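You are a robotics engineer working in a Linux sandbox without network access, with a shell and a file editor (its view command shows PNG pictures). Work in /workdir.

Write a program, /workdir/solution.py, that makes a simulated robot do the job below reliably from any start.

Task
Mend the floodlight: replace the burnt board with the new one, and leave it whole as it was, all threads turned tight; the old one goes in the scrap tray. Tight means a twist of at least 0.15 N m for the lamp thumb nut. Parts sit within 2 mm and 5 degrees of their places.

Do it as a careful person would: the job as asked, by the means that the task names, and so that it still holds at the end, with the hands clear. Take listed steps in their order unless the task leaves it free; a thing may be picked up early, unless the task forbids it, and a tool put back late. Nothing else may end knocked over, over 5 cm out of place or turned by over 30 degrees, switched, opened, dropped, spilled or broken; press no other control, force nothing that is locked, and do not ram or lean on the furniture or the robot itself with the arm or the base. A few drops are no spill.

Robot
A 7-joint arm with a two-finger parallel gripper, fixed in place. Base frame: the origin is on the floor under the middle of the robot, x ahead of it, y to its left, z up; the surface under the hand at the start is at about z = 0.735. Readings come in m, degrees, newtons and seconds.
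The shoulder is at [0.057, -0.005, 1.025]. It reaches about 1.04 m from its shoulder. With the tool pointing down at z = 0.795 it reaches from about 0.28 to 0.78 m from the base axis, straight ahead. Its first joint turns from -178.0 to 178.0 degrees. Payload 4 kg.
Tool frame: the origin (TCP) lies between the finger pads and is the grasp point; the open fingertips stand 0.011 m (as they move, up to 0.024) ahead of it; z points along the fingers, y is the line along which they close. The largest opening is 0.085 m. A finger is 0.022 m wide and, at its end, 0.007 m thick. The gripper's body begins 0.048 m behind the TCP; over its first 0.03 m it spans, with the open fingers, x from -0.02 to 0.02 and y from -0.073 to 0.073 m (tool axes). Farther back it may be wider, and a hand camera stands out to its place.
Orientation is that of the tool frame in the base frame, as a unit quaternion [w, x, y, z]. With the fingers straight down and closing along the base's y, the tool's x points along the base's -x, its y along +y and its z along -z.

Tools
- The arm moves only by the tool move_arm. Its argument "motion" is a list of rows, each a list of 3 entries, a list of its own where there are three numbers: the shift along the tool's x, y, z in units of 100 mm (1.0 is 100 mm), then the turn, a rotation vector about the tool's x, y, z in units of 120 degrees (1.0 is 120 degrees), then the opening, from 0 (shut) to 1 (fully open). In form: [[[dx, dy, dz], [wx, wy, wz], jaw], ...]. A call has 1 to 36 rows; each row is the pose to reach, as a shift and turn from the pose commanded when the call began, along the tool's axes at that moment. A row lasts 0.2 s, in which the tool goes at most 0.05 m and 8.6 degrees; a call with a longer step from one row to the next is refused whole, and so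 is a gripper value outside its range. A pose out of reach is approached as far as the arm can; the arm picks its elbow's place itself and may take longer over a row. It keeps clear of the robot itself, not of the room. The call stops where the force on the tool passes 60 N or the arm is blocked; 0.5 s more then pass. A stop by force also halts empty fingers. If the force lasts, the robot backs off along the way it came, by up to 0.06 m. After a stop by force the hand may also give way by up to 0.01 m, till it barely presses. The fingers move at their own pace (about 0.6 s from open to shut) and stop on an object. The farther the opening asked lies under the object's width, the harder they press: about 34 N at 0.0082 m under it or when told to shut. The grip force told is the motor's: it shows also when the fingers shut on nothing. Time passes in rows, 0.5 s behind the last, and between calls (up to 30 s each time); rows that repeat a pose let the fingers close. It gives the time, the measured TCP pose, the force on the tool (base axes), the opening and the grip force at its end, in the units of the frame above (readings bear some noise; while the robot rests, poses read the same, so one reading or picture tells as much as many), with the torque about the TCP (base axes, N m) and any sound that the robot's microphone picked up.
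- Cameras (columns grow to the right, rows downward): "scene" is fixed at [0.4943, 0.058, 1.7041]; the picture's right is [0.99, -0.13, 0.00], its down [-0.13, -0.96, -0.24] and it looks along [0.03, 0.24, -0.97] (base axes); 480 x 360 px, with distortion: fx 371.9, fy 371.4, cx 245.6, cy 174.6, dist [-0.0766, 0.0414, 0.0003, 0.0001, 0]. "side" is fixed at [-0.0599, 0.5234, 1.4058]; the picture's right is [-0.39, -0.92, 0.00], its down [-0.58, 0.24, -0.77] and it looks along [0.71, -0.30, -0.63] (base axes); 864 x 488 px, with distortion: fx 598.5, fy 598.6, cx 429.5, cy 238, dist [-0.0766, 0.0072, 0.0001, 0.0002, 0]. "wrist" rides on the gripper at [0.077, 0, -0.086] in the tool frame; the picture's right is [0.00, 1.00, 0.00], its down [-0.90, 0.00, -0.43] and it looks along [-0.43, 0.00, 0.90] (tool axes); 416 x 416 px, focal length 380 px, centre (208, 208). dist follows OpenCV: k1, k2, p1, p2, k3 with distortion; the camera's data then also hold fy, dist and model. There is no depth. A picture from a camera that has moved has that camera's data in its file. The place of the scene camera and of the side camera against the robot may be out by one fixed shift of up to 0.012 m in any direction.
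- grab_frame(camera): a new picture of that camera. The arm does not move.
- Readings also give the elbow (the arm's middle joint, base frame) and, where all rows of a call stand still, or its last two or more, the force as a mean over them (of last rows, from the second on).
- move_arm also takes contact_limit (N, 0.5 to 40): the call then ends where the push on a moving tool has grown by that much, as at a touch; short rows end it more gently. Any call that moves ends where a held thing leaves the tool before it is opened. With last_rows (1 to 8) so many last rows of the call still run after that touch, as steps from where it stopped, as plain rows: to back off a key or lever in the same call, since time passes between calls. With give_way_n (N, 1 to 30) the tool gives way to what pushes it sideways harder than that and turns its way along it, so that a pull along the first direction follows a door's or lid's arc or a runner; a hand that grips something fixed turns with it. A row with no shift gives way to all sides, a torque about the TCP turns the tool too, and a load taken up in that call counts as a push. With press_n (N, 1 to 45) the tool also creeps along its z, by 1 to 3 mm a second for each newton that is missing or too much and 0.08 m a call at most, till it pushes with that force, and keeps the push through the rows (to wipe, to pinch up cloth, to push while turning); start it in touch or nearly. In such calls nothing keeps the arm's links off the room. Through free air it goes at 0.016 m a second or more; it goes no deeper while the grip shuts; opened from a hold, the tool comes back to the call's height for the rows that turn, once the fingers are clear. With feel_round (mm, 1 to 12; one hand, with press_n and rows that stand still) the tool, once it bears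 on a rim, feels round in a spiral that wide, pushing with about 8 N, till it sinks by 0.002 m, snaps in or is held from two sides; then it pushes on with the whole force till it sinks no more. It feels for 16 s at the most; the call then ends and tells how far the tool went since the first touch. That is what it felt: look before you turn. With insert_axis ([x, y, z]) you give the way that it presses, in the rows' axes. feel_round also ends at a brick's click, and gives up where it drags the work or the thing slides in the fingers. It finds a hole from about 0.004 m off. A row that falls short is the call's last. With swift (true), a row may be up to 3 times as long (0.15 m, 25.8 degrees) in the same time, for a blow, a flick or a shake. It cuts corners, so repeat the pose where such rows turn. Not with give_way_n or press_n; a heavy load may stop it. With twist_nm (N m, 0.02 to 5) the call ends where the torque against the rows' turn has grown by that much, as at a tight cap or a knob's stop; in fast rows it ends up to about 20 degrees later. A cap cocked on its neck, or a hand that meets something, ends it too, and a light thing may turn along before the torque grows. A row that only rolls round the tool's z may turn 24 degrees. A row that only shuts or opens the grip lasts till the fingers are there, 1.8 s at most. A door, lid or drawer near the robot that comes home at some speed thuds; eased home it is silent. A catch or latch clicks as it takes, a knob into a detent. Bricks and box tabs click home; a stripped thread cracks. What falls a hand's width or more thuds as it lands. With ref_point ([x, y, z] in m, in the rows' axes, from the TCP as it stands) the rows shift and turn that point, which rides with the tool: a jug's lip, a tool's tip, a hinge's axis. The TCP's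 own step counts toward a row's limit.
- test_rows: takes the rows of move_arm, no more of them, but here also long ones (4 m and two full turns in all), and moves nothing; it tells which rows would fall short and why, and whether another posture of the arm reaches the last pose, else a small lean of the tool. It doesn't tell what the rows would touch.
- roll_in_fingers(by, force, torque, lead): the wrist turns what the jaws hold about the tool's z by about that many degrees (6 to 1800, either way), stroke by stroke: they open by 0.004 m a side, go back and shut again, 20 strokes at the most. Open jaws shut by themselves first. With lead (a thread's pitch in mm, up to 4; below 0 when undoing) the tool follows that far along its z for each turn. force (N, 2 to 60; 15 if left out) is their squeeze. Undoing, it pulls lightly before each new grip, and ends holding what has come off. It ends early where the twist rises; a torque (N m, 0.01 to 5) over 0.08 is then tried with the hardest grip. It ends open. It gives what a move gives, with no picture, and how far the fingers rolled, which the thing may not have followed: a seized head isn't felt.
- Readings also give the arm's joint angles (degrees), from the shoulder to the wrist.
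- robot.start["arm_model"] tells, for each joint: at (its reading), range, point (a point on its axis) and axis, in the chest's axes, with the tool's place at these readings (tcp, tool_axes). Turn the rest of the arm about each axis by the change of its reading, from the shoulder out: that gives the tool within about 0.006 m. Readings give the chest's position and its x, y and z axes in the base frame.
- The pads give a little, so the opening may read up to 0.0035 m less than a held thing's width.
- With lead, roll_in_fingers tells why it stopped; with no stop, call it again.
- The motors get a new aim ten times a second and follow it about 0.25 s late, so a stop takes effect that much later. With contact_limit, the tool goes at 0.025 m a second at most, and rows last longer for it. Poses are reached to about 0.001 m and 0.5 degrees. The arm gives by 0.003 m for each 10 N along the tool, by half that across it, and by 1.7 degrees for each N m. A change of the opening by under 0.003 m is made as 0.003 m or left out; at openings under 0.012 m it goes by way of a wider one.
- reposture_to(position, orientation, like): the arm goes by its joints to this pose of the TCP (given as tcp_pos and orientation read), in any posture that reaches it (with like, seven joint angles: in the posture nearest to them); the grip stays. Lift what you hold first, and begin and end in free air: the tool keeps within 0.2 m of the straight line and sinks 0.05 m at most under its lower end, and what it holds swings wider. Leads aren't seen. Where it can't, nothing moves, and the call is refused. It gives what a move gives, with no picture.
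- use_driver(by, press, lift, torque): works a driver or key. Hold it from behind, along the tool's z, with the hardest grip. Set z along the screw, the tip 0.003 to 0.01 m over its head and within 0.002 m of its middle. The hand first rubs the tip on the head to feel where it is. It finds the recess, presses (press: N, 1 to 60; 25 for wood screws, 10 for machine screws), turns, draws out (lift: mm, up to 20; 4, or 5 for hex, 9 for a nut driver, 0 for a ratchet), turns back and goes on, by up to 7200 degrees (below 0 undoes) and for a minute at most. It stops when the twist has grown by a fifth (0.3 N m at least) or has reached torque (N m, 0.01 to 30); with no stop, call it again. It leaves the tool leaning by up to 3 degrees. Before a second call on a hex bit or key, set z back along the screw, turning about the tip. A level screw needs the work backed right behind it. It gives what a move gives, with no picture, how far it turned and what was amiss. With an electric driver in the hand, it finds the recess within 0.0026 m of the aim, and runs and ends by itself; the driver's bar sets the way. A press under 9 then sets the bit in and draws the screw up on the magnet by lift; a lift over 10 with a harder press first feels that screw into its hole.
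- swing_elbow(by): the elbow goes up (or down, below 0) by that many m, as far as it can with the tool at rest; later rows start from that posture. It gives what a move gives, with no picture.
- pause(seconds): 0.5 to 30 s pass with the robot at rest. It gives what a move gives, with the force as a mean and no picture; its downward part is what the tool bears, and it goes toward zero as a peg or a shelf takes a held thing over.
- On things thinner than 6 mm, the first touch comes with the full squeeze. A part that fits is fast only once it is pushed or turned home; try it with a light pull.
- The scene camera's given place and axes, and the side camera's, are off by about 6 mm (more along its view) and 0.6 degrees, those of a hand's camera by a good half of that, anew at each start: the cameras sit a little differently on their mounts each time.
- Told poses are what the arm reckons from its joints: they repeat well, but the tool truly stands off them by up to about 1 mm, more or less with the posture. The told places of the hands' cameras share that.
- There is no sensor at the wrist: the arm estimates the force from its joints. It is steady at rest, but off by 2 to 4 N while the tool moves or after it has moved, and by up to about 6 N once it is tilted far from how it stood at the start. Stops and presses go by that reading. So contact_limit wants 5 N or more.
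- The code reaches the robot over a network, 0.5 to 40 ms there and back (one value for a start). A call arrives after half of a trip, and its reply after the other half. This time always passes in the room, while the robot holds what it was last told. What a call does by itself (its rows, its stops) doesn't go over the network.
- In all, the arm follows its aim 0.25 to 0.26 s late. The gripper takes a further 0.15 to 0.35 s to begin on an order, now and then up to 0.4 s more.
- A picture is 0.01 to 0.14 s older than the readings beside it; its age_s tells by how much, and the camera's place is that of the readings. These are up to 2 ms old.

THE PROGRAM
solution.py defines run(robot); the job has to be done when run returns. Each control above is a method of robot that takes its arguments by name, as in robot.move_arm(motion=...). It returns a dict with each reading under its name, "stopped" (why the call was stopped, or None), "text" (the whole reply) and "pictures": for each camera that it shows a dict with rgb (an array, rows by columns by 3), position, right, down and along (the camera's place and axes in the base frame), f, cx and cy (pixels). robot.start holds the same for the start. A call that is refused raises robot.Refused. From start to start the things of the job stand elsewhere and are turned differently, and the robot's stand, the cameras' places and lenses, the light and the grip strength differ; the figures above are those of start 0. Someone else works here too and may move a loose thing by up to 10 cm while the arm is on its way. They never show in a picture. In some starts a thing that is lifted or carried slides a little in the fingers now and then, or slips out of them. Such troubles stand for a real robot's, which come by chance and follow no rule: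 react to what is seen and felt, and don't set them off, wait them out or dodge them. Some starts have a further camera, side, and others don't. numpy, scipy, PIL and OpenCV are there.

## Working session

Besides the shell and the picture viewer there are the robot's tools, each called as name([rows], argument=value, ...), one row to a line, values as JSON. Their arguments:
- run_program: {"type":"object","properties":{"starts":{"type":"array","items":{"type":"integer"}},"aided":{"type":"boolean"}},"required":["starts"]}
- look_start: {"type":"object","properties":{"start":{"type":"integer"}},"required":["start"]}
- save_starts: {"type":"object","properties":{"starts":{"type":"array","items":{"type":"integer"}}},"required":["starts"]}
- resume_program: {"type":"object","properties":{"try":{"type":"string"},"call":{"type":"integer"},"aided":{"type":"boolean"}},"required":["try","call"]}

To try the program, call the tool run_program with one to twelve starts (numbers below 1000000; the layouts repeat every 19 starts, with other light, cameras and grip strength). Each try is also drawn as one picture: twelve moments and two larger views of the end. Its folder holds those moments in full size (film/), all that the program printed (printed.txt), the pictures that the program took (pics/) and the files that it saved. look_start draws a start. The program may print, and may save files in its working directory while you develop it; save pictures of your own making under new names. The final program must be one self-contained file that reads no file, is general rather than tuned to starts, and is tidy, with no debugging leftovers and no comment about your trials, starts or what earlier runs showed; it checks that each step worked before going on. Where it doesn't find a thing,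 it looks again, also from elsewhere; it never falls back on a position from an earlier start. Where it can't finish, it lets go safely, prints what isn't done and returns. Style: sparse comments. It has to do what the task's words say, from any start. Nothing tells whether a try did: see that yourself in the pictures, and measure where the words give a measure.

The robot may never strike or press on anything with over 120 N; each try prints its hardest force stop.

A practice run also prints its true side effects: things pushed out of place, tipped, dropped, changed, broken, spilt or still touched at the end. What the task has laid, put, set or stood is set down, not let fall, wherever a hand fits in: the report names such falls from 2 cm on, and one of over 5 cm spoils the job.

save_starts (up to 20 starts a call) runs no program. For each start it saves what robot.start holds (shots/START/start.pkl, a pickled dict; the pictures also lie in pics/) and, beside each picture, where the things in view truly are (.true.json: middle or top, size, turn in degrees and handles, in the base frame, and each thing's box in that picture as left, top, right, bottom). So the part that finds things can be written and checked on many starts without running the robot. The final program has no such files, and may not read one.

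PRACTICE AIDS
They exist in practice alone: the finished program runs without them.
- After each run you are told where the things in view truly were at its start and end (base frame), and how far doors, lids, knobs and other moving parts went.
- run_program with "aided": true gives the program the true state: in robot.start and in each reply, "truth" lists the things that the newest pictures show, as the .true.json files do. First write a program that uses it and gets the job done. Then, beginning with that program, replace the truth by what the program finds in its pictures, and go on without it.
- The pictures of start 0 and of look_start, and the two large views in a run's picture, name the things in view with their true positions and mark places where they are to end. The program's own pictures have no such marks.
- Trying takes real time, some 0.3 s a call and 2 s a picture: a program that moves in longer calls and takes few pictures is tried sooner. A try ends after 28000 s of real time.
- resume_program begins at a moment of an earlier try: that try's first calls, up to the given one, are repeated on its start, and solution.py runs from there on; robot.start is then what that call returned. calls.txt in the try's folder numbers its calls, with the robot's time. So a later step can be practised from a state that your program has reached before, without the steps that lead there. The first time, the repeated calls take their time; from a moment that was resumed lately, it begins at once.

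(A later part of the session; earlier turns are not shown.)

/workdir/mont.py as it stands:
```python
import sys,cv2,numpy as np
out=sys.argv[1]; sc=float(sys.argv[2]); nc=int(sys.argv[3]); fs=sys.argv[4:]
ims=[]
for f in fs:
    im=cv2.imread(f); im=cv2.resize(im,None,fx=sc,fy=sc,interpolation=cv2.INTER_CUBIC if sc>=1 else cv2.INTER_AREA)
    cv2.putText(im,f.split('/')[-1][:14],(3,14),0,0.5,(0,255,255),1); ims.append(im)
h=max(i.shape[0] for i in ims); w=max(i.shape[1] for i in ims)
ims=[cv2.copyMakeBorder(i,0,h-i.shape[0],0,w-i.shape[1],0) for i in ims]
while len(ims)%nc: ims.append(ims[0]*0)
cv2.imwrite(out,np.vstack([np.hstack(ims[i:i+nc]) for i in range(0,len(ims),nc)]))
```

```bash
cd /workdir; grep -vE '^(time|tcp_pos|orientation|contact_force|wrist_torque|grip_width|finger_force|joint|elbow|chest|$)' runs/003_start1/printed.txt | sed -e "s/'name': 'lamp thumb nut', //g; s/'size': \[0.025, 0.025, 0.014\], //g; s/ j \[[^]]*\]//; s/stopped in row.*as asked;.*got/CONTACT/" | cut -c1-260 | head -150; python3 mont.py v/m.png 0.9 5 $(ls runs/003_start1/pics/*wrist.png | tail -n +2| head -20)
```

```text
P [0.486 0.203]
go t 2.9 p [0.4862, 0.2039, 0.8999] q [0.0, 0.382, 0.924, 0.002] F [1.9, -0.2, 0.2] T [-0.05, 0.31, 0.07] w 0.0853 0.0 stop None []
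still t 4.7 p [0.4861, 0.2028, 0.9] q [0.0, 0.382, 0.924, 0.002] F [1.8, 0.6, 0.1] T [-0.08, 0.28, 0.08] w 0.0853 0.1 stop None []
still t 5.8 p [0.486, 0.203, 0.9001] q [0.0, 0.382, 0.924, 0.002] F [1.8, 0.6, 0.1] T [-0.08, 0.29, 0.1] w 0.0853 0.2 stop None []
pause t 8.3 p [0.486, 0.203, 0.9001] q [0.0, 0.382, 0.924, 0.002] F [1.8, 0.5, 0.1] T [-0.08, 0.28, 0.1] w 0.0853 0.0 stop None []
go t 10.2 p [0.4862, 0.2024, 0.775] q [0.001, 0.383, 0.924, -0.001] F [0.0, -0.2, 0.7] T [0.15, 0.03, 0.09] w 0.0853 0.2 stop None []
still t 11.4 p [0.4861, 0.2024, 0.7749] q [0.001, 0.383, 0.924, -0.001] F [0.1, -0.3, 0.8] T [0.17, 0.03, 0.1] w 0.0853 0.1 stop None []
touch t 13.5 p [0.4855, 0.2026, 0.7457] q [0.001, 0.383, 0.924, 0.0] F [0.8, -0.1, 3.5] T [0.13, 0.09, 0.01] w 0.0853 0.2 stop CONTACT []
CONTACT
still t 14.6 p [0.4855, 0.2028, 0.7458] q [0.001, 0.383, 0.924, 0.0] F [0.7, 0.2, 3.1] T [0.12, 0.11, 0.03] w 0.0853 0.2 stop None []
up3 t 15.3 p [0.4859, 0.2027, 0.7486] q [0.001, 0.383, 0.924, -0.001] F [0.7, 0.6, 0.6] T [0.08, 0.07, -0.03] w 0.0853 0.0 stop None []
up t 16.2 p [0.4864, 0.2031, 0.7755] q [0.001, 0.383, 0.924, 0.0] F [0.2, 1.3, 0.2] T [-0.07, -0.01, 0.03] w 0.0853 0.1 stop None []
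go t 17.5 p [0.4853, 0.2031, 0.7747] q [0.001, 0.383, 0.924, 0.0] F [0.8, 1.2, 0.5] T [-0.02, 0.06, 0.02] w 0.0601 0.1 stop None []
still t 18.6 p [0.4853, 0.2031, 0.7747] q [0.001, 0.383, 0.924, 0.0] F [0.7, 1.2, 0.5] T [-0.01, 0.06, 0.03] w 0.0601 0.1 stop None []
touch t 20.4 p [0.4854, 0.2031, 0.7545] q [0.0, 0.383, 0.924, -0.001] F [-0.2, 0.4, 0.8] T [0.1, -0.02, 0.14] w 0.0583 0.0 stop CONTACT []
CONTACT
still t 21.5 p [0.4856, 0.2032, 0.7543] q [0.0, 0.383, 0.924, -0.001] F [-0.2, 0.5, 1.7] T [0.09, -0.04, 0.13] w 0.059 0.2 stop None []
up3 t 22.2 p [0.4855, 0.2033, 0.7563] q [0.001, 0.383, 0.924, -0.001] F [-0.2, 0.3, 0.9] T [0.05, 0.01, 0.14] w 0.059 0.0 stop None []
up t 22.9 p [0.4868, 0.2023, 0.7754] q [0.001, 0.382, 0.924, 0.0] F [0.4, 0.8, 1.4] T [-0.1, 0.15, 0.06] w 0.059 0.0 stop None []
go t 24.2 p [0.4857, 0.2031, 0.7751] q [-0.004, 0.383, 0.924, -0.002] F [0.1, -0.6, 1.0] T [0.18, 0.11, 0.12] w 0.0511 0.1 stop None []
still t 25.3 p [0.4857, 0.2031, 0.7752] q [-0.004, 0.383, 0.924, -0.002] F [0.1, -0.6, 0.9] T [0.2, 0.11, 0.11] w 0.0511 0.1 stop None []
touch t 27.0 p [0.4862, 0.2039, 0.756] q [-0.003, 0.383, 0.924, -0.003] F [-0.6, -0.4, 3.2] T [-0.06, 0.17, 0.16] w 0.0511 0.1 stop CONTACT []
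CONTACT
still t 28.1 p [0.4865, 0.203, 0.7559] q [-0.004, 0.383, 0.924, -0.002] F [0.4, 0.2, 1.0] T [-0.11, 0.16, 0.16] w 0.0511 0.0 stop None []
up3 t 28.8 p [0.4858, 0.2032, 0.7584] q [-0.004, 0.383, 0.924, -0.002] F [0.8, 0.0, -0.1] T [-0.06, 0.19, 0.04] w 0.0511 0.0 stop None []
up t 29.6 p [0.486, 0.2027, 0.7754] q [-0.004, 0.383, 0.924, -0.002] F [-0.2, 1.4, -0.5] T [-0.37, 0.16, 0.05] w 0.0511 0.2 stop None []
go t 30.9 p [0.4861, 0.2028, 0.7744] q [0.001, 0.383, 0.924, 0.0] F [-0.1, 1.3, 0.2] T [-0.32, 0.03, 0.11] w 0.0252 0.1 stop None []
still t 31.9 p [0.4861, 0.2038, 0.7746] q [0.001, 0.383, 0.924, 0.0] F [0.0, 0.9, 1.1] T [-0.26, 0.12, 0.15] w 0.0252 0.1 stop None []
touch t 33.5 p [0.4856, 0.2032, 0.7586] q [0.001, 0.383, 0.924, 0.0] F [1.0, 0.0, 3.0] T [-0.04, 0.29, 0.25] w 0.0252 0.0 stop CONTACT []
CONTACT
still t 34.6 p [0.4856, 0.2035, 0.7586] q [0.001, 0.383, 0.924, 0.0] F [0.8, 0.3, 2.4] T [-0.04, 0.29, 0.24] w 0.0252 0.0 stop None []
up3 t 35.4 p [0.486, 0.2036, 0.762] q [0.001, 0.383, 0.924, 0.0] F [0.4, 0.5, 0.5] T [0.06, 0.26, 0.23] w 0.0252 0.1 stop None []
up t 36.1 p [0.4856, 0.2017, 0.7752] q [0.001, 0.383, 0.924, 0.001] F [0.8, 1.2, -0.1] T [-0.06, 0.14, 0.08] w 0.0252 0.1 stop None []
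go t 37.4 p [0.486, 0.2032, 0.7747] q [0.001, 0.383, 0.924, 0.001] F [0.8, 1.3, 0.8] T [-0.11, 0.15, 0.09] w 0.0 20.0 stop None []
still t 38.5 p [0.4859, 0.2032, 0.7747] q [0.001, 0.383, 0.924, 0.001] F [0.8, 1.3, 0.8] T [-0.1, 0.14, 0.08] w 0.0 20.1 stop None []
touch t 40.1 p [0.4863, 0.2029, 0.7588] q [0.001, 0.383, 0.924, 0.0] F [-1.1, 0.9, 2.3] T [-0.17, -0.08, 0.22] w 0.0 20.1 stop CONTACT []
CONTACT
still t 41.2 p [0.4862, 0.2032, 0.7588] q [0.001, 0.383, 0.924, 0.0] F [-1.2, 1.1, 1.7] T [-0.17, -0.07, 0.22] w 0.0 20.8 stop None []
up3 t 41.9 p [0.4862, 0.2031, 0.7614] q [0.001, 0.383, 0.924, 0.001] F [-1.2, 1.6, 0.7] T [-0.26, 0.01, 0.11] w 0.0 20.0 stop None []
up t 42.6 p [0.4861, 0.2036, 0.7755] q [0.001, 0.383, 0.924, 0.001] F [-1.8, -0.9, 0.0] T [0.22, -0.17, 0.03] w 0.0 20.5 stop None []
dx0.3 t 43.5 p [0.4863, 0.2037, 0.7753] q [0.001, 0.383, 0.924, 0.001] F [-1.8, -0.6, 0.1] T [0.17, -0.15, 0.04] w 0.0 20.2 stop None []
dx0.3 t 44.4 p [0.4853, 0.2036, 0.7753] q [0.001, 0.383, 0.924, 0.001] F [-1.4, -0.6, 1.0] T [0.21, -0.08, 0.22] w 0.0 20.5 stop None []
dx0.3 t 45.3 p [0.4854, 0.2048, 0.7755] q [0.001, 0.383, 0.924, 0.001] F [-1.1, -0.6, 1.4] T [0.16, -0.04, 0.18] w 0.0 20.3 stop None []
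dx0.3 t 46.2 p [0.4853, 0.2047, 0.7754] q [0.001, 0.383, 0.924, 0.001] F [-1.1, -0.5, 1.3] T [0.17, -0.03, 0.19] w 0.0 20.1 stop None []
dx0.3 t 47.1 p [0.4853, 0.2047, 0.7754] q [0.001, 0.383, 0.924, 0.001] F [-1.0, -0.6, 1.4] T [0.16, -0.03, 0.17] w 0.0 20.5 stop None []
dx0.3 t 48.0 p [0.4853, 0.2047, 0.7754] q [0.001, 0.383, 0.924, 0.001] F [-1.0, -0.6, 1.3] T [0.18, -0.03, 0.18] w 0.0 19.9 stop None []
-dx0.3 t 48.9 p [0.4853, 0.2047, 0.7754] q [0.001, 0.383, 0.924, 0.001] F [-1.0, -0.6, 1.3] T [0.18, -0.04, 0.19] w 0.0 20.1 stop None []
-dx0.3 t 49.8 p [0.4853, 0.2047, 0.7754] q [0.001, 0.383, 0.924, 0.001] F [-1.1, -0.6, 1.4] T [0.18, -0.03, 0.18] w 0.0 20.3 stop None []
-dx0.3 t 50.7 p [0.4853, 0.2047, 0.7754] q [0.001, 0.383, 0.924, 0.001] F [-1.1, -0.6, 1.4] T [0.17, -0.03, 0.18] w 0.0 20.3 stop None []
-dx0.3 t 51.6 p [0.4853, 0.2047, 0.7754] q [0.001, 0.383, 0.924, 0.001] F [-1.0, -0.6, 1.4] T [0.18, -0.01, 0.18] w 0.0 20.1 stop None []
-dx0.3 t 52.5 p [0.4854, 0.2034, 0.7754] q [0.001, 0.383, 0.924, 0.001] F [-0.8, 0.2, 1.3] T [-0.03, 0.01, 0.1] w 0.0 20.6 stop None []
-dx0.3 t 53.4 p [0.4864, 0.2034, 0.7753] q [0.001, 0.383, 0.924, 0.001] F [-0.8, 0.8, 1.1] T [-0.2, 0.14, 0.29] w 0.0 20.2 stop None []
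go t 54.7 p [0.4858, 0.2035, 0.8805] q [0.001, 0.383, 0.924, -0.002] F [0.7, 0.4, -0.8] T [0.04, 0.22, -0.05] w 0.0428 0.0 stop None []
go t 56.0 p [0.541, 0.3298, 0.8797] q [-0.001, 0.383, 0.924, -0.001] F [0.9, 0.3, 0.8] T [-0.11, 0.13, 0.08] w 0.0428 0.1 stop None []
go t 58.1 p [0.5416, 0.3287, 0.841] q [-0.002, 0.383, 0.924, 0.001] F [0.4, 0.0, 1.1] T [0.06, -0.04, 0.24] w 0.0428 0.0 stop None []
roll t 128.9 p [0.541, 0.3283, 0.8436] q [0.002, 0.385, 0.923, 0.006] F [-0.5, 1.2, 0.1] T [-0.16, -0.06, 0.13] w 0.0364 0.0 stop None []
mean force: [-0.52, 1.22, 0.12]
fingers rolled: -720.0
strokes: 6
[{'centre': [0.541, 0.329, 0.824], 'yaw': -46.0, 'tilt': 0, 'foot_top_z': [0.817, 0.831]}, {'centre': [0.612, 0.258, 0.822], 'yaw': -45.0, 'tilt': 0, 'foot_top_z': [0.815, 0.829]}]
roll t 201.0 p [0.5406, 0.3287, 0.8451] q [0.006, 0.382, 0.924, 0.01] F [-0.3, 0.5, 1.2] T [-0.08, 0.04, 0.09] w 0.0371 0.0 stop None []
mean force: [-0.41, 0.55, 1.14]
fingers rolled: -720.0
strokes: 6
[{'centre': [0.541, 0.329, 0.826], 'yaw': -45.0, 'tilt': 0, 'foot_top_z': [0.819, 0.833]}, {'centre': [0.612, 0.258, 0.822], 'yaw': -45.0, 'tilt': 0, 'foot_top_z': [0.815, 0.829]}]
roll t 273.2 p [0.5404, 0.3283, 0.8466] q [0.006, 0.383, 0.924, 0.013] F [0.9, 0.3, 1.0] T [0.05, 0.17, 0.03] w 0.0371 0.1 stop None []
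mean force: [0.94, 0.31, 0.9]
fingers rolled: -720.0
strokes: 6
[{'centre': [0.541, 0.329, 0.828], 'yaw': -44.0, 'tilt': 0, 'foot_top_z': [0.821, 0.835]}, {'centre': [0.612, 0.258, 0.822], 'yaw': -45.0, 'tilt': 0, 'foot_top_z': [0.815, 0.829]}]
roll t 294.6 p [0.5393, 0.3283, 0.8528] q [0.014, -0.383, 0.924, 0.005] F [0.0, 1.2, -0.2] T [-0.11, 0.12, 0.08] w 0.0245 27.7 stop it has come off its thread and is still held []
fingers rolled: -270.0
strokes: 3
stopped: it has come off its thread and is still held
[{'centre': [0.54, 0.329, 0.834], 'yaw': -134.0, 'tilt': 3, 'foot_top_z': [0.826, 0.841]}, {'centre': [0.612, 0.258, 0.822], 'yaw': -45.0, 'tilt': 0, 'foot_top_z': [0.815, 0.829]}]
go t 295.3 p [0.5393, 0.3279, 0.883] q [0.013, -0.383, 0.923, 0.006] F [0.1, 1.5, 0.4] T [-0.12, 0.27, 0.13] w 0.0245 28.3 stop None []
go t 296.6 p [0.4656, 0.224, 0.8825] q [0.014, -0.383, 0.924, 0.006] F [0.8, 1.6, 1.6] T [-0.02, 0.24, 0.12] w 0.0245 28.1 stop None []
go t 297.8 p [0.4642, 0.2253, 0.7747] q [0.014, -0.384, 0.923, 0.006] F [0.7, 0.0, 1.2] T [0.13, 0.24, 0.01] w 0.0245 28.2 stop None []
go t 299.2 p [0.4649, 0.2253, 0.7614] q [0.014, -0.383, 0.924, 0.006] F [-0.3, 0.1, 2.5] T [0.03, 0.2, 0.25] w 0.0245 27.8 stop CONTACT []
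go t 301.2 p [0.4658, 0.2252, 0.7617] q [0.014, -0.383, 0.924, 0.006] F [0.4, 0.1, 1.9] T [0.02, 0.19, 0.16] w 0.0425 0.1 stop None []
go t 301.9 p [0.4648, 0.2245, 0.7998] q [0.015, -0.383, 0.924, 0.006] F [1.3, 0.7, -0.4] T [-0.06, 0.28, 0.16] w 0.0425 0.1 stop None []
go t 303.1 p [0.4647, 0.2243, 0.8806] q [0.016, -0.383, 0.923, 0.006] F [1.1, 2.0, 1.0] T [-0.36, 0.42, -0.14] w 0.0425 0.1 stop None []
go t 306.0 p [0.612, 0.2586, 0.8789] q [-0.003, 0.383, 0.924, -0.003] F [-1.0, 0.2, 2.1] T [0.07, -0.06, 0.27] w 0.0425 0.1 stop None []
go t 308.1 p [0.6123, 0.2584, 0.841] q [0.002, 0.381, 0.925, -0.001] F [0.0, -0.2, 3.0] T [-0.04, 0.07, 0.21] w 0.0425 0.1 stop None []
roll t 378.2 p [0.6108, 0.2579, 0.8431] q [0.001, 0.388, 0.922, 0.008] F [0.6, 0.7, 0.4] T [0.02, 0.16, 0.1] w 0.0371 0.0 stop None []
mean force: [0.59, 0.82, 0.18]
fingers rolled: -720.0
strokes: 5
[{'centre': [0.467, 0.225, 0.742], 'yaw': -134.0, 'tilt': 0, 'foot_top_z': [0.735, 0.749]}, {'centre': [0.612, 0.258, 0.824], 'yaw': -46.0, 'tilt': 0, 'foot_top_z': [0.817, 0.831]}]
roll t 449.5 p [0.6117, 0.2575, 0.8463] q [0.001, 0.387, 0.922, 0.01] F [0.6, 1.5, 0.9] T [-0.18, 0.1, 0.03] w 0.0364 0.0 stop None []
mean force: [0.66, 1.59, 0.9]
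 ... : [[1.0, 0.0, 0.0], [0.0, 1.0, 0.0], [0.0, 0.0, 1.0]]
fingers rolled: -720.0
strokes: 5
[{'centre': [0.467, 0.225, 0.742], 'yaw': -134.0, 'tilt': 0, 'foot_top_z': [0.735, 0.749]}, {'centre': [0.612, 0.258, 0.826], 'yaw': -47.0, 'tilt': 0, 'foot_top_z': [0.819, 0.833]}]
roll t 520.2 p [0.6108, 0.2578, 0.8489] q [0.003, 0.39, 0.921, 0.015] F [1.5, 0.7, 1.2] T [-0.03, 0.41, 0.23] w 0.0374 0.0 stop None []
mean force: [1.53, 0.67, 1.17]
fingers rolled: -720.0
strokes: 5
[{'centre': [0.467, 0.225, 0.742], 'yaw': -134.0, 'tilt': 0, 'foot_top_z': [0.735, 0.749]}, {'centre': [0.612, 0.258, 0.828], 'yaw': -49.0, 'tilt': 0, 'foot_top_z': [0.821, 0.835]}]
roll t 541.2 p [0.6106, 0.2571, 0.8547] q [0.012, -0.295, 0.955, 0.01] F [0.3, 0.8, 1.3] T [-0.19, 0.14, 0.12] w 0.0245 27.7 stop it has come off its thread and is still held []
fingers rolled: -260.0
strokes: 2
stopped: it has come off its thread and is still held
[{'centre': [0.467, 0.225, 0.742], 'yaw': -134.0, 'tilt': 0, 'foot_top_z': [0.735, 0.749]}, {'centre': [0.611, 0.258, 0.834], 'yaw': -149.0, 'tilt': 3, 'foot_top_z': [0.826, 0.842]}]
go t 541.9 p [0.6103, 0.2573, 0.8851] q [0.012, -0.294, 0.956, 0.01] F [1.5, 1.4, 0.2] T [-0.3, 0.08, 0.19] w 0.0245 27.5 stop None []
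go t 543.4 p [0.5076, 0.1819, 0.8848] q [0.012, -0.295, 0.955, 0.01] F [0.3, 1.9, 1.4] T [-0.25, 0.18, 0.03] w 0.0245 27.6 stop None []
go t 544.5 p [0.5083, 0.1819, 0.7743] q [0.012, -0.295, 0.955, 0.01] F [1.1, 0.0, 2.1] T [-0.07, 0.27, 0.12] w 0.0245 28.0 stop None []
go t 545.9 p [0.5077, 0.182, 0.7627] q [0.012, -0.295, 0.955, 0.01] F [-0.7, -0.2, 1.3] T [0.05, 0.01, 0.05] w 0.0245 28.1 stop CONTACT []
go t 547.6 p [0.5077, 0.1819, 0.7627] q [0.012, -0.295, 0.955, 0.01] F [-0.7, -0.2, 1.3] T [0.05, 0.0, 0.06] w 0.0425 0.1 stop None []
go t 548.4 p [0.5078, 0.1816, 0.8006] q [0.012, -0.295, 0.955, 0.01] F [-0.5, 1.3, 1.5] T [-0.06, 0.14, -0.04] w 0.0425 0.0 stop None []
go t 549.3 p [0.5074, 0.1825, 0.8798] q [0.012, -0.294, 0.956, 0.01] F [1.0, 1.1, 0.7] T [-0.27, 0.28, 0.12] w 0.0425 0.0 stop None []
go t 551.8 p [0.575, 0.2938, 0.8795] q [-0.001, 0.383, 0.924, -0.003] F [1.1, 0.3, 1.1] T [0.09, 0.22, 0.13] w 0.0853 0.1 stop None []
```

View /workdir/v/m.png

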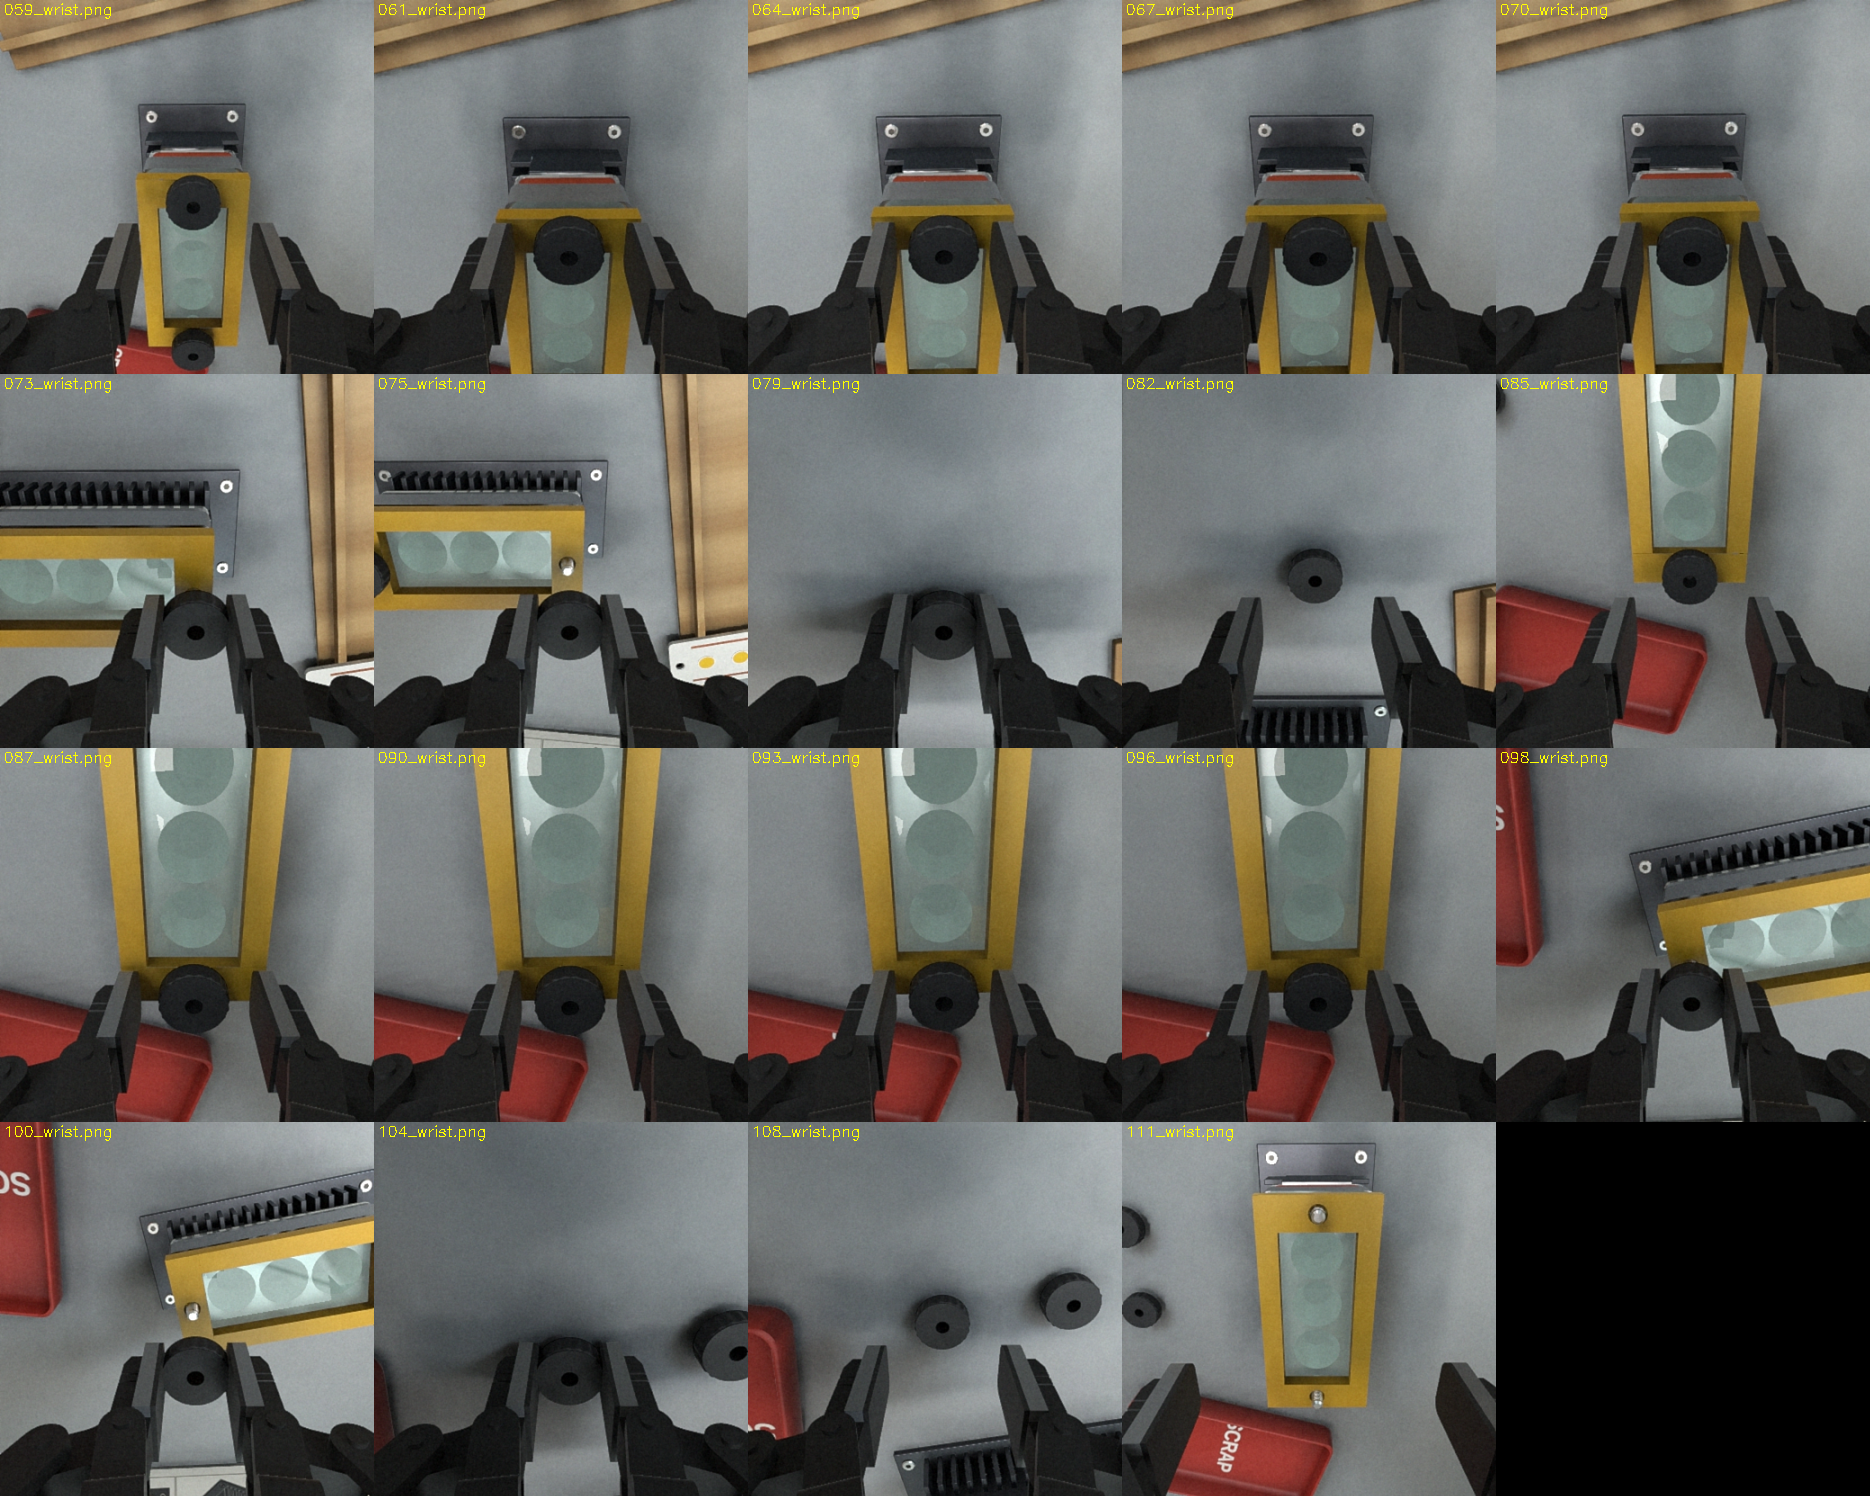

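```bash
cd /workdir; ls -la --time-style=full-iso runs/003_start1/solution.py runs/003_start1/film.png runs/003_start1/log.pkl solution.py; python3 -c "
import cv2,numpy as np
a=cv2.imread('runs/003_start1/pics/111_wrist.png')[40:340,130:300]
b=cv2.imread('runs/003_start1/pics/075_wrist.png')[116:416,130:300]
c=cv2.imread('runs/003_start1/pics/100_wrist.png')[116:416,130:300]
cv2.imwrite('v/m.png',cv2.resize(np.hstack([a,b,c]),None,fx=3.5,fy=3.5,interpolation=cv2.INTER_CUBIC))"
```

```text
-rw-r--r-- 1 agent agent  1235946 1970-01-01 00:00:00.000000000 +0000 runs/003_start1/film.png
-rw-r--r-- 1 agent agent 10174959 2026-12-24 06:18:50.683969568 +0000 runs/003_start1/log.pkl
-rw-r--r-- 1 agent agent     3532 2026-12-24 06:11:25.837479105 +0000 runs/003_start1/solution.py
-rw-r--r-- 1 agent agent     3532 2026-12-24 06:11:11.502770156 +0000 solution.py
```

View /workdir/v/m.png

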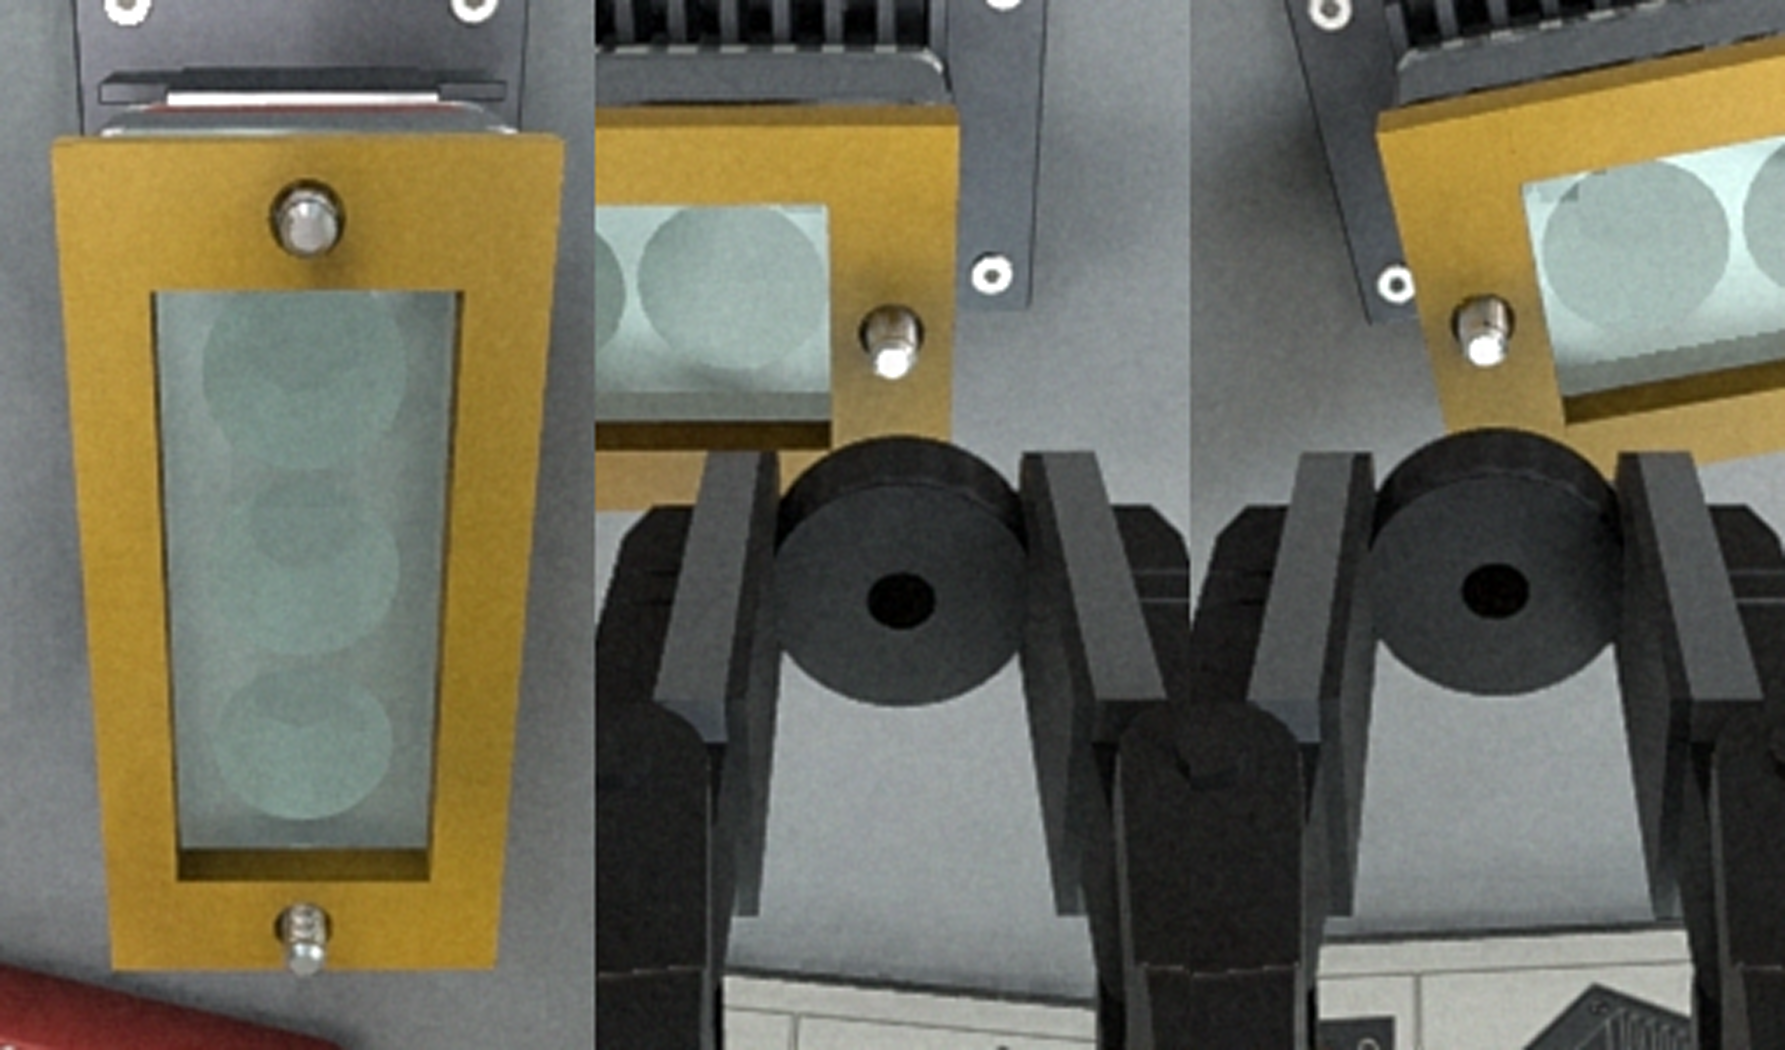

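```bash
cd /workdir; cat > dev/base.py <<'E'
import numpy as np, cv2, pickle, time
from scipy.spatial.transform import Rotation as Rot
UP=np.array([0,0,1.0])
def quatR(q): return Rot.from_quat([q[1],q[2],q[3],q[0]]).as_matrix()
def down(yaw_deg, lean=0.0):
    a=np.radians(yaw_deg); x=np.array([np.cos(a),np.sin(a),0]); z=np.array([0,0,-1.0])
    R=np.column_stack([x,np.cross(z,x),z])
    return R@Rot.from_rotvec([0,np.radians(lean),0]).as_matrix()
def tip(w): return np.sqrt(0.05715**2-(w/2-0.006)**2)-0.03285
class Arm:
    def __init__(s,robot):
        s.robot=robot; s.last=robot.start; s.jaw=1.0; s.log=[]; s.cp=s.p; s.cR=s.R
    def take(s,r,tag=''):
        s.last=r
        s.log.append((tag,{k:v for k,v in r.items()}))
        e=(s.p-s.cp)*1000; w=Rot.from_matrix(s.R@s.cR.T).as_rotvec(degrees=True)
        ex=[f'{k}={v}' for k,v in r.items() if k not in ('stopped','text','time','tcp_pos','orientation','contact_force','wrist_torque','grip_width','finger_force','joint angles','elbow',"joints allow a turn about the tool's z of",'chest position','chest axes','truth','pictures','mean force')]
        print(s.robot._n,tag,r.get('time'),r['tcp_pos'],'e',e.round(1),w.round(1),'F',r['contact_force'],'T',r['wrist_torque'],'w',r['grip_width'],r['finger_force'],'j',[int(j) for j in r['joint angles']],(r['stopped'] or '')[:70],*ex)
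        return r
    @property
    def p(s): return np.array(s.last['tcp_pos'],float)
    @property
    def R(s): return quatR(s.last['orientation'])
    def sync(s): s.cp,s.cR=s.p,s.R
    def rows(s,rows,tag='rows',**kw):
        r=s.robot.move_arm(motion=[[list(np.array(d)/0.1),list(np.array(w)/120),float(j)] for d,w,j in rows],**kw)
        d,w,s.jaw=rows[-1]
        p0=s.cp
        s.cp=s.cp+s.cR@np.array(d); s.cR=s.cR@Rot.from_rotvec(w,degrees=True).as_matrix()
        s.take(r,tag)
        if r['stopped']:
            u=s.cp-p0
            if 'row\'s line' in r['stopped'] and np.linalg.norm(u)>1e-4:
                u/=np.linalg.norm(u); s.cp=p0+u*((s.p-p0)@u)
            else: s.sync()
        return r
    def go(s,p=None,R=None,jaw=None,step=0.04,hold=0,tag='go',**kw):
        p0,R0=s.cp,s.cR
        p=p0 if p is None else np.array(p,float); R=R0 if R is None else R
        if jaw is not None: s.jaw=jaw
        d=R0.T@(p-p0); w=Rot.from_matrix(R0.T@R).as_rotvec(degrees=True)
        n=int(min(36-hold,max(1,np.ceil(np.linalg.norm(d)/step),np.ceil(np.linalg.norm(w)/8))))
        rows=[(d*k/n,w*k/n,s.jaw) for k in range(1,n+1)]
        rows+= [rows[-1]]*hold
        return s.rows(rows,tag,**kw)
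    def grip(s,w,tag='grip'):
        return s.rows([(np.zeros(3),np.zeros(3),min(1,max(0,w/0.085)))],tag)
    def roll(s,deg,tag='roll',rate=24,pre=[],**kw):
        n=int(np.ceil(abs(deg)/rate))
        return s.rows([(np.zeros(3),np.array([0,0,deg*k/n]),s.jaw) for k in range(1,n+1)],tag,**kw)
    def settle(s,p,tol=0.0005,n=4):
        p=np.array(p)
        for k in range(n):
            e=p-s.p
            if np.linalg.norm(e)<tol: break
            s.go(s.cp+0.7*e,hold=1,tag='settle')
    def pic(s,tag='pic',cam='wrist'):
        r=s.robot.grab_frame(camera=cam)
        s.log.append(('pic '+tag,dict(r,state={k:v for k,v in s.last.items() if k not in('pictures','truth')},n=s.robot._n)))
        print(s.robot._n,'pic',tag)
        s.seen=r
        return r
    def save(s,name='log.pkl'):
        pickle.dump(s.log,open(name,'wb'))
def truth(r,name):
    return [t for t in r['truth'] if t['name']==name]
def show(r,name):
    print('   TRUTH',name,[(t.get('centre'),t.get('yaw'),t.get('tilt')) for t in truth(r,name)])
E
cat > dev/e3.py <<'E'
PARTS=[('front frame',0.056,0.807,0.815,-0.002),('cover pane',0.050,0.801,0.807,0.0012),('reflector block',0.054,0.783,0.801,0.004),('spacer plate',0.048,0.776,0.783,0.0012),('burnt board',0.052,0.773,0.776,-0.003)]
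def run(robot):
    a=Arm(robot)
    try: job(robot,a)
    finally: a.save()
def job(robot,a):
    S=robot.start
    N=[np.array(t['centre']) for t in truth(S,'lamp thumb nut')]
    L=(N[0]+N[1])[:2]/2
    u=np.array([1,-1])/2**.5; v=np.array([1,1])/2**.5
    N=[L-0.05*u,L+0.05*u]
    B=truth(S,'new board')[0]; by=B['yaw']; B=np.array(B['centre'][:2])
    T=truth(S,'scrap tray')[0]
    rv=np.array([-np.sin(np.radians(by)),np.cos(np.radians(by))]); RK=B-0.105*rv
    a.go([*L,1.0],down(135)); a.pic('survey')
    a.go([*L,0.93],down(135),hold=2); a.pic('cal')
    a.go([*L,0.87],down(135),hold=2); a.pic('cal')
    a.roll(90); a.pic('cal')
    a.roll(90); a.pic('cal')
    a.go([*L,0.93],hold=2); a.pic('cal')
    a.roll(-90); a.pic('cal')
    a.roll(-90); a.pic('cal')
    a.go([*L,0.845],down(135),jaw=0.04/0.085,hold=2); a.go([*L,0.832],step=0.001,contact_limit=6,tag='touch'); a.pic('touch'); a.go([*L,0.87])
    spots=[L-0.09*v-0.035*u,L-0.09*v+0.035*u]
    for n,q in zip(N,spots):
        a.go([*n,0.87],down(135),jaw=0.035/0.085); a.pic('nut')
        j7=a.last['joint angles'][6]
        a.roll(j7+144)
        z=0.817+tip(0.0245)
        a.go([*n,z],step=0.01,hold=1); a.pic('nut')
        for k in range(12):
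            a.grip(0)
            if k==0:
                for i in range(4): a.roll(-3,rate=1,tag='break')
                a.roll(-12)
            a.go([*n,z+0.0025],tag='pull')
            a.roll(-288 if k else -264); show(a.pic('stroke'),'lamp thumb nut') if k>=6 or k==0 else 0
            z+=0.0008
            if k>=6:
                a.go([*n,z+0.005],tag='test')
                if a.p[2]>z+0.0035: break
                a.go([*n,z+0.001])
            a.grip(0.033)
            a.roll(288)
            a.go([*n,z])
        a.go([*n,0.865]); a.pic('nutheld')
        a.go([*q,0.865],down(135)); a.go([*q,0.768]); a.pic('nutheld'); a.go([*q,0.755],step=0.001,contact_limit=6)
        a.grip(0.035); a.go([*q,0.80]); show(a.pic('nutdown'),'lamp thumb nut'); a.go([*q,0.87])
    park={'front frame':(RK-0.108*rv,by,0.747),'cover pane':(RK-0.033*rv,by,0.747),'spacer plate':(RK+0.036*rv,by,0.747),'reflector block':(L-0.155*v,-45,0.735),'burnt board':(np.array(T['top'][:2]),T['yaw']+90,0.739)}
    for name,w,z0,z1,dz in PARTS:
        a.go([*L,0.87],down(135),jaw=(w+0.008)/0.085,hold=1); a.pic('lamp '+name)
        z=z0+dz+tip(w)
        a.go([*L,z+0.006],step=0.02); a.go([*L,z],step=0.002,hold=1,contact_limit=8); a.settle([*L,z]); a.pic('pre '+name)
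        a.grip(0); a.pic('gripped '+name)
        a.go([*L,0.832+z-z0],step=0.005); show(a.pic('held '+name),name)
        q,yaw,zs=park[name]
        yaw=135+(yaw-135+90)%180-90
        a.go([*q,a.cp[2]],down(yaw)); a.pic('held '+name)
        zz=zs+max(z-z0,tip(w)) if name=='burnt board' else zs+z-z0
        a.go([*q,zz+0.005],step=0.02); a.pic('held '+name); a.go([*q,zz-0.004],step=0.001,contact_limit=6)
        a.grip(w+0.007); a.go([*q,0.81]); show(a.pic('down '+name),name); a.go([*q,0.87]); a.pic('down '+name)
    a.go([*L,0.87],down(135),hold=1); a.pic('bare')
    a.roll(90); a.pic('bare'); a.roll(-90)
    park['new board']=(B,by,0.747)
    for name,w,z0,z1,dz in [('new board',0.052,0.773,0.776,-0.003)]+PARTS[3::-1]:
        q,yaw,zs=park[name]; yaw=135+(yaw-135+90)%180-90
        a.go([*q,0.86],down(yaw),jaw=(w+0.008)/0.085); a.pic('find '+name)
        a.go([*q,0.81],hold=1); t=truth(a.pic('find '+name),name)[0]
        q=t['centre'][:2]; yaw=135+(t['yaw']-135+90)%180-90
        z=zs+dz+tip(w)
        a.go([*q,z+0.008],down(yaw),step=0.02); a.go([*q,z],step=0.002,hold=1,contact_limit=8); a.settle([*q,z]); a.pic('pre '+name)
        a.grip(0); a.pic('gripped '+name)
        off=a.p[2]-zs
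        a.go([*q,0.832+off],step=0.02); a.pic('held '+name)
        a.go([*L,0.832+off],down(135),hold=1); r=a.pic('over '+name); show(r,name)
        t=truth(r,name)[0]; P=L+(a.p[:2]-np.array(t['centre'][:2]))@u*u
        a.go([*P,0.826+off],hold=1); a.settle([*P,0.826+off]); a.pic('hover '+name)
        r=a.go(a.cp-0.008*UP,step=0.0007,contact_limit=6,tag='insert'); show(a.pic('in '+name),name)
        if r['stopped']: return
        a.go([*a.cp[:2],z0+off+0.003],step=0.004,contact_limit=8,tag='slide')
        a.go([*a.cp[:2],z0+off-0.003],step=0.001,contact_limit=6,tag='seat')
        a.grip(w+0.008); a.go([*L,0.87],step=0.02); show(a.pic('seated '+name),name)
    a.pic('end')
E
cat dev/base.py dev/e3.py > solution.py
```

```text
(no output)
```

run_program(starts=[1], aided=true)

```text
start 1: the program ran to its end; ended at 486 s after 390 calls; force stops 0; side effects: none; picture: runs/004_start1/film.png
truly, at the start (base frame, m): new board middle [0.524, 0.519, 0.749], turned -33.0 degrees; spacer plate middle [0.576, 0.293, 0.78], turned -45.0 degrees; reflector block middle [0.576, 0.293, 0.792], turned -45.0 degrees; cover pane middle [0.576, 0.293, 0.804], turned -45.0 degrees; front frame middle [0.576, 0.293, 0.811], turned -45.0 degrees; lamp thumb nut middle [0.541, 0.329, 0.822], turned -45.0 degrees; lamp thumb nut middle [0.612, 0.258, 0.822], turned -45.0 degrees; burnt board middle [0.576, 0.293, 0.775], turned -45.0 degrees; scrap tray top [0.643, 0.116, 0.739], turned -62.0 degrees; o-ring tin middle [0.308, 0.506, 0.744], turned -37.0 degrees; ribbed parts rest middle [0.467, 0.431, 0.741], turned -33.0 degrees; blue shipping box right front ear middle [0.194, 0.519, 0.736], turned to -0.0 degrees (shut 90.0, open 0.0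); blue shipping box right side middle [0.256, 0.58, 0.736], turned to 0.0 degrees (shut 90.0, open 0.0); spare cell case middle [0.385, 0.583, 0.744], turned -49.0 degrees; blue shipping box right back ear middle [0.316, 0.641, 0.736], turned to 0.0 degrees (shut 90.0, open 0.0)
truly, at the end (base frame, m): new board middle [0.576, 0.294, 0.775], turned -45.0 degrees; spacer plate middle [0.577, 0.293, 0.78], turned -45.0 degrees; reflector block middle [0.577, 0.293, 0.792], turned -45.0 degrees; cover pane middle [0.577, 0.293, 0.804], turned -45.0 degrees; front frame middle [0.577, 0.294, 0.811], turned -45.0 degrees; lamp thumb nut middle [0.488, 0.255, 0.742], turned 32.0 degrees; lamp thumb nut middle [0.538, 0.205, 0.742], turned 40.0 degrees; burnt board middle [0.643, 0.116, 0.741], turned 28.0 degrees; scrap tray top [0.643, 0.116, 0.739], turned -62.0 degrees; ribbed parts rest middle [0.467, 0.431, 0.741], turned -33.0 degrees; scrap tray middle [0.643, 0.116, 0.747], turned -62.0 degrees; leaflet middle [0.837, 0.48, 0.868], turned -53.0 degrees; o-ring tin middle [0.308, 0.506, 0.744], turned -37.0 degrees; spare cell case middle [0.385, 0.583, 0.744], turned -49.0 degrees; blue shipping box right side middle [0.256, 0.58, 0.736], turned to 0.0 degrees (shut 90.0, open 0.0)
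truly, parts that move: blue shipping box right front ear turns from 90 (shut) to 0 (open) degrees: -0 at the start, -0 to -0 on the way, -0 at the end; blue shipping box right side turns from 90 (shut) to 0 (open) degrees: 0 at the start, 0 to 0 on the way, 0 at the end; blue shipping box right back ear turns from 90 (shut) to 0 (open) degrees: 0 at the start, 0 to 0 on the way, 0 at the end; blue shipping box right lid wing turns from 90 (shut) to 0 (open) degrees: 0 at the start, 0 to 0 on the way, 0 at the end
 60] 
373 pic gripped front frame
374 go 471.1 [0.4078, 0.341, 0.8501] e [-0.2  0.   0.4] [-0.1 -0.2 -0.2] F [0.8, 1.8, -1.2] T [-0.19, 0.37, -0.01] w 0.0562 28.2 j [13, 48, -53, 93, 43, 61, 66] 
375 pic held front frame
376 go 472.8 [0.5765, 0.2928, 0.8498] e [ 0.  -0.7  0.1] [ 0.1  0.2 -0.1] F [-0.5, 1.1, -0.3] T [-0.13, 0.1, 0.14] w 0.0562 28.0 j [7, 58, -49, 67, 42, 72, 79] 
377 pic over front frame
   TRUTH front frame [([0.577, 0.293, 0.836], -45.0, 0)]
378 go 473.7 [0.5758, 0.2941, 0.844] e [-0.6  0.5  0.3] [ 0.1  0.2 -0.1] F [0.3, 1.3, 0.3] T [-0.17, 0.08, 0.19] w 0.0562 27.4 j [8, 58, -49, 67, 43, 71, 78] 
379 settle 474.6 [0.5767, 0.2931, 0.8436] e [-0.  -0.2  0.1] [ 0.1  0.2 -0.1] F [0.1, 0.9, 0.2] T [-0.17, 0.03, 0.16] w 0.0562 27.8 j [7, 58, -49, 67, 43, 71, 79] 
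380 settle 475.5 [0.5767, 0.2931, 0.8437] e [ 0.2 -0.6  0.1] [ 0.1  0.2 -0.1] F [0.1, 0.9, 0.2] T [-0.19, 0.03, 0.16] w 0.0562 27.5 j [7, 58, -49, 67, 43, 71, 79] 
381 settle 476.4 [0.5757, 0.294, 0.8434] e [-0.5 -0.1 -0.2] [ 0.1  0.2 -0.1] F [0.3, 0.5, 0.6] T [-0.02, 0.03, 0.13] w 0.0562 28.0 j [8, 58, -49, 68, 43, 71, 78] 
382 settle 477.3 [0.5757, 0.294, 0.8433] e [-1.   0.1 -0.5] [ 0.1  0.2 -0.1] F [0.3, 0.5, 0.6] T [-0.02, 0.03, 0.11] w 0.0562 27.7 j [8, 58, -49, 68, 43, 71, 78] 
383 pic hover front frame
384 insert 480.2 [0.5765, 0.2935, 0.8356] e [-0.2 -0.4 -0.2] [ 0.1  0.2 -0.1] F [0.1, 1.8, 0.6] T [-0.36, 0.21, 0.27] w 0.0562 28.3 j [8, 59, -49, 68, 43, 70, 78] 
385 pic in front frame
   TRUTH front frame [([0.577, 0.293, 0.822], -45.0, 0)]
386 slide 481.4 [0.577, 0.2938, 0.8279] e [ 0.3 -0.1  0.2] [ 0.1  0.2 -0.1] F [0.6, 2.1, 1.8] T [-0.29, 0.3, 0.15] w 0.0562 28.1 j [8, 59, -48, 68, 43, 69, 78] 
387 seat 483.4 [0.5767, 0.2938, 0.8251] e [-0.  -0.1  3.4] [-0.  -0.1 -0.1] F [0.6, 1.6, 2.8] T [-0.27, 0.26, 0.1] w 0.0562 28.0 j [8, 59, -48, 69, 43, 69, 78] stopped in row 6: the force on the tool changed by as much as was aske stopped in row 6=the force on the tool changed by as much as was asked; the commanded pose now lies on the row's line, as far along as the tool got
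388 grip 484.4 [0.5768, 0.2938, 0.8252] e [ 0.1 -0.1  0.1] [-0.  -0.1 -0.1] F [0.9, 1.7, 2.3] T [-0.21, 0.31, 0.08] w 0.0641 0.1 j [8, 59, -48, 69, 43, 69, 78] 
389 go 485.6 [0.5758, 0.2937, 0.87] e [-0.7  0.2  0. ] [-0.  -0.1 -0.1] F [0.8, 1.1, 0.0] T [0.05, 0.21, 0.09] w 0.0641 0.0 j [8, 56, -49, 66, 41, 74, 80] 
390 pic seated front frame
   TRUTH front frame [([0.577, 0.294, 0.811], -45.0, 0)]
391 pic end
```

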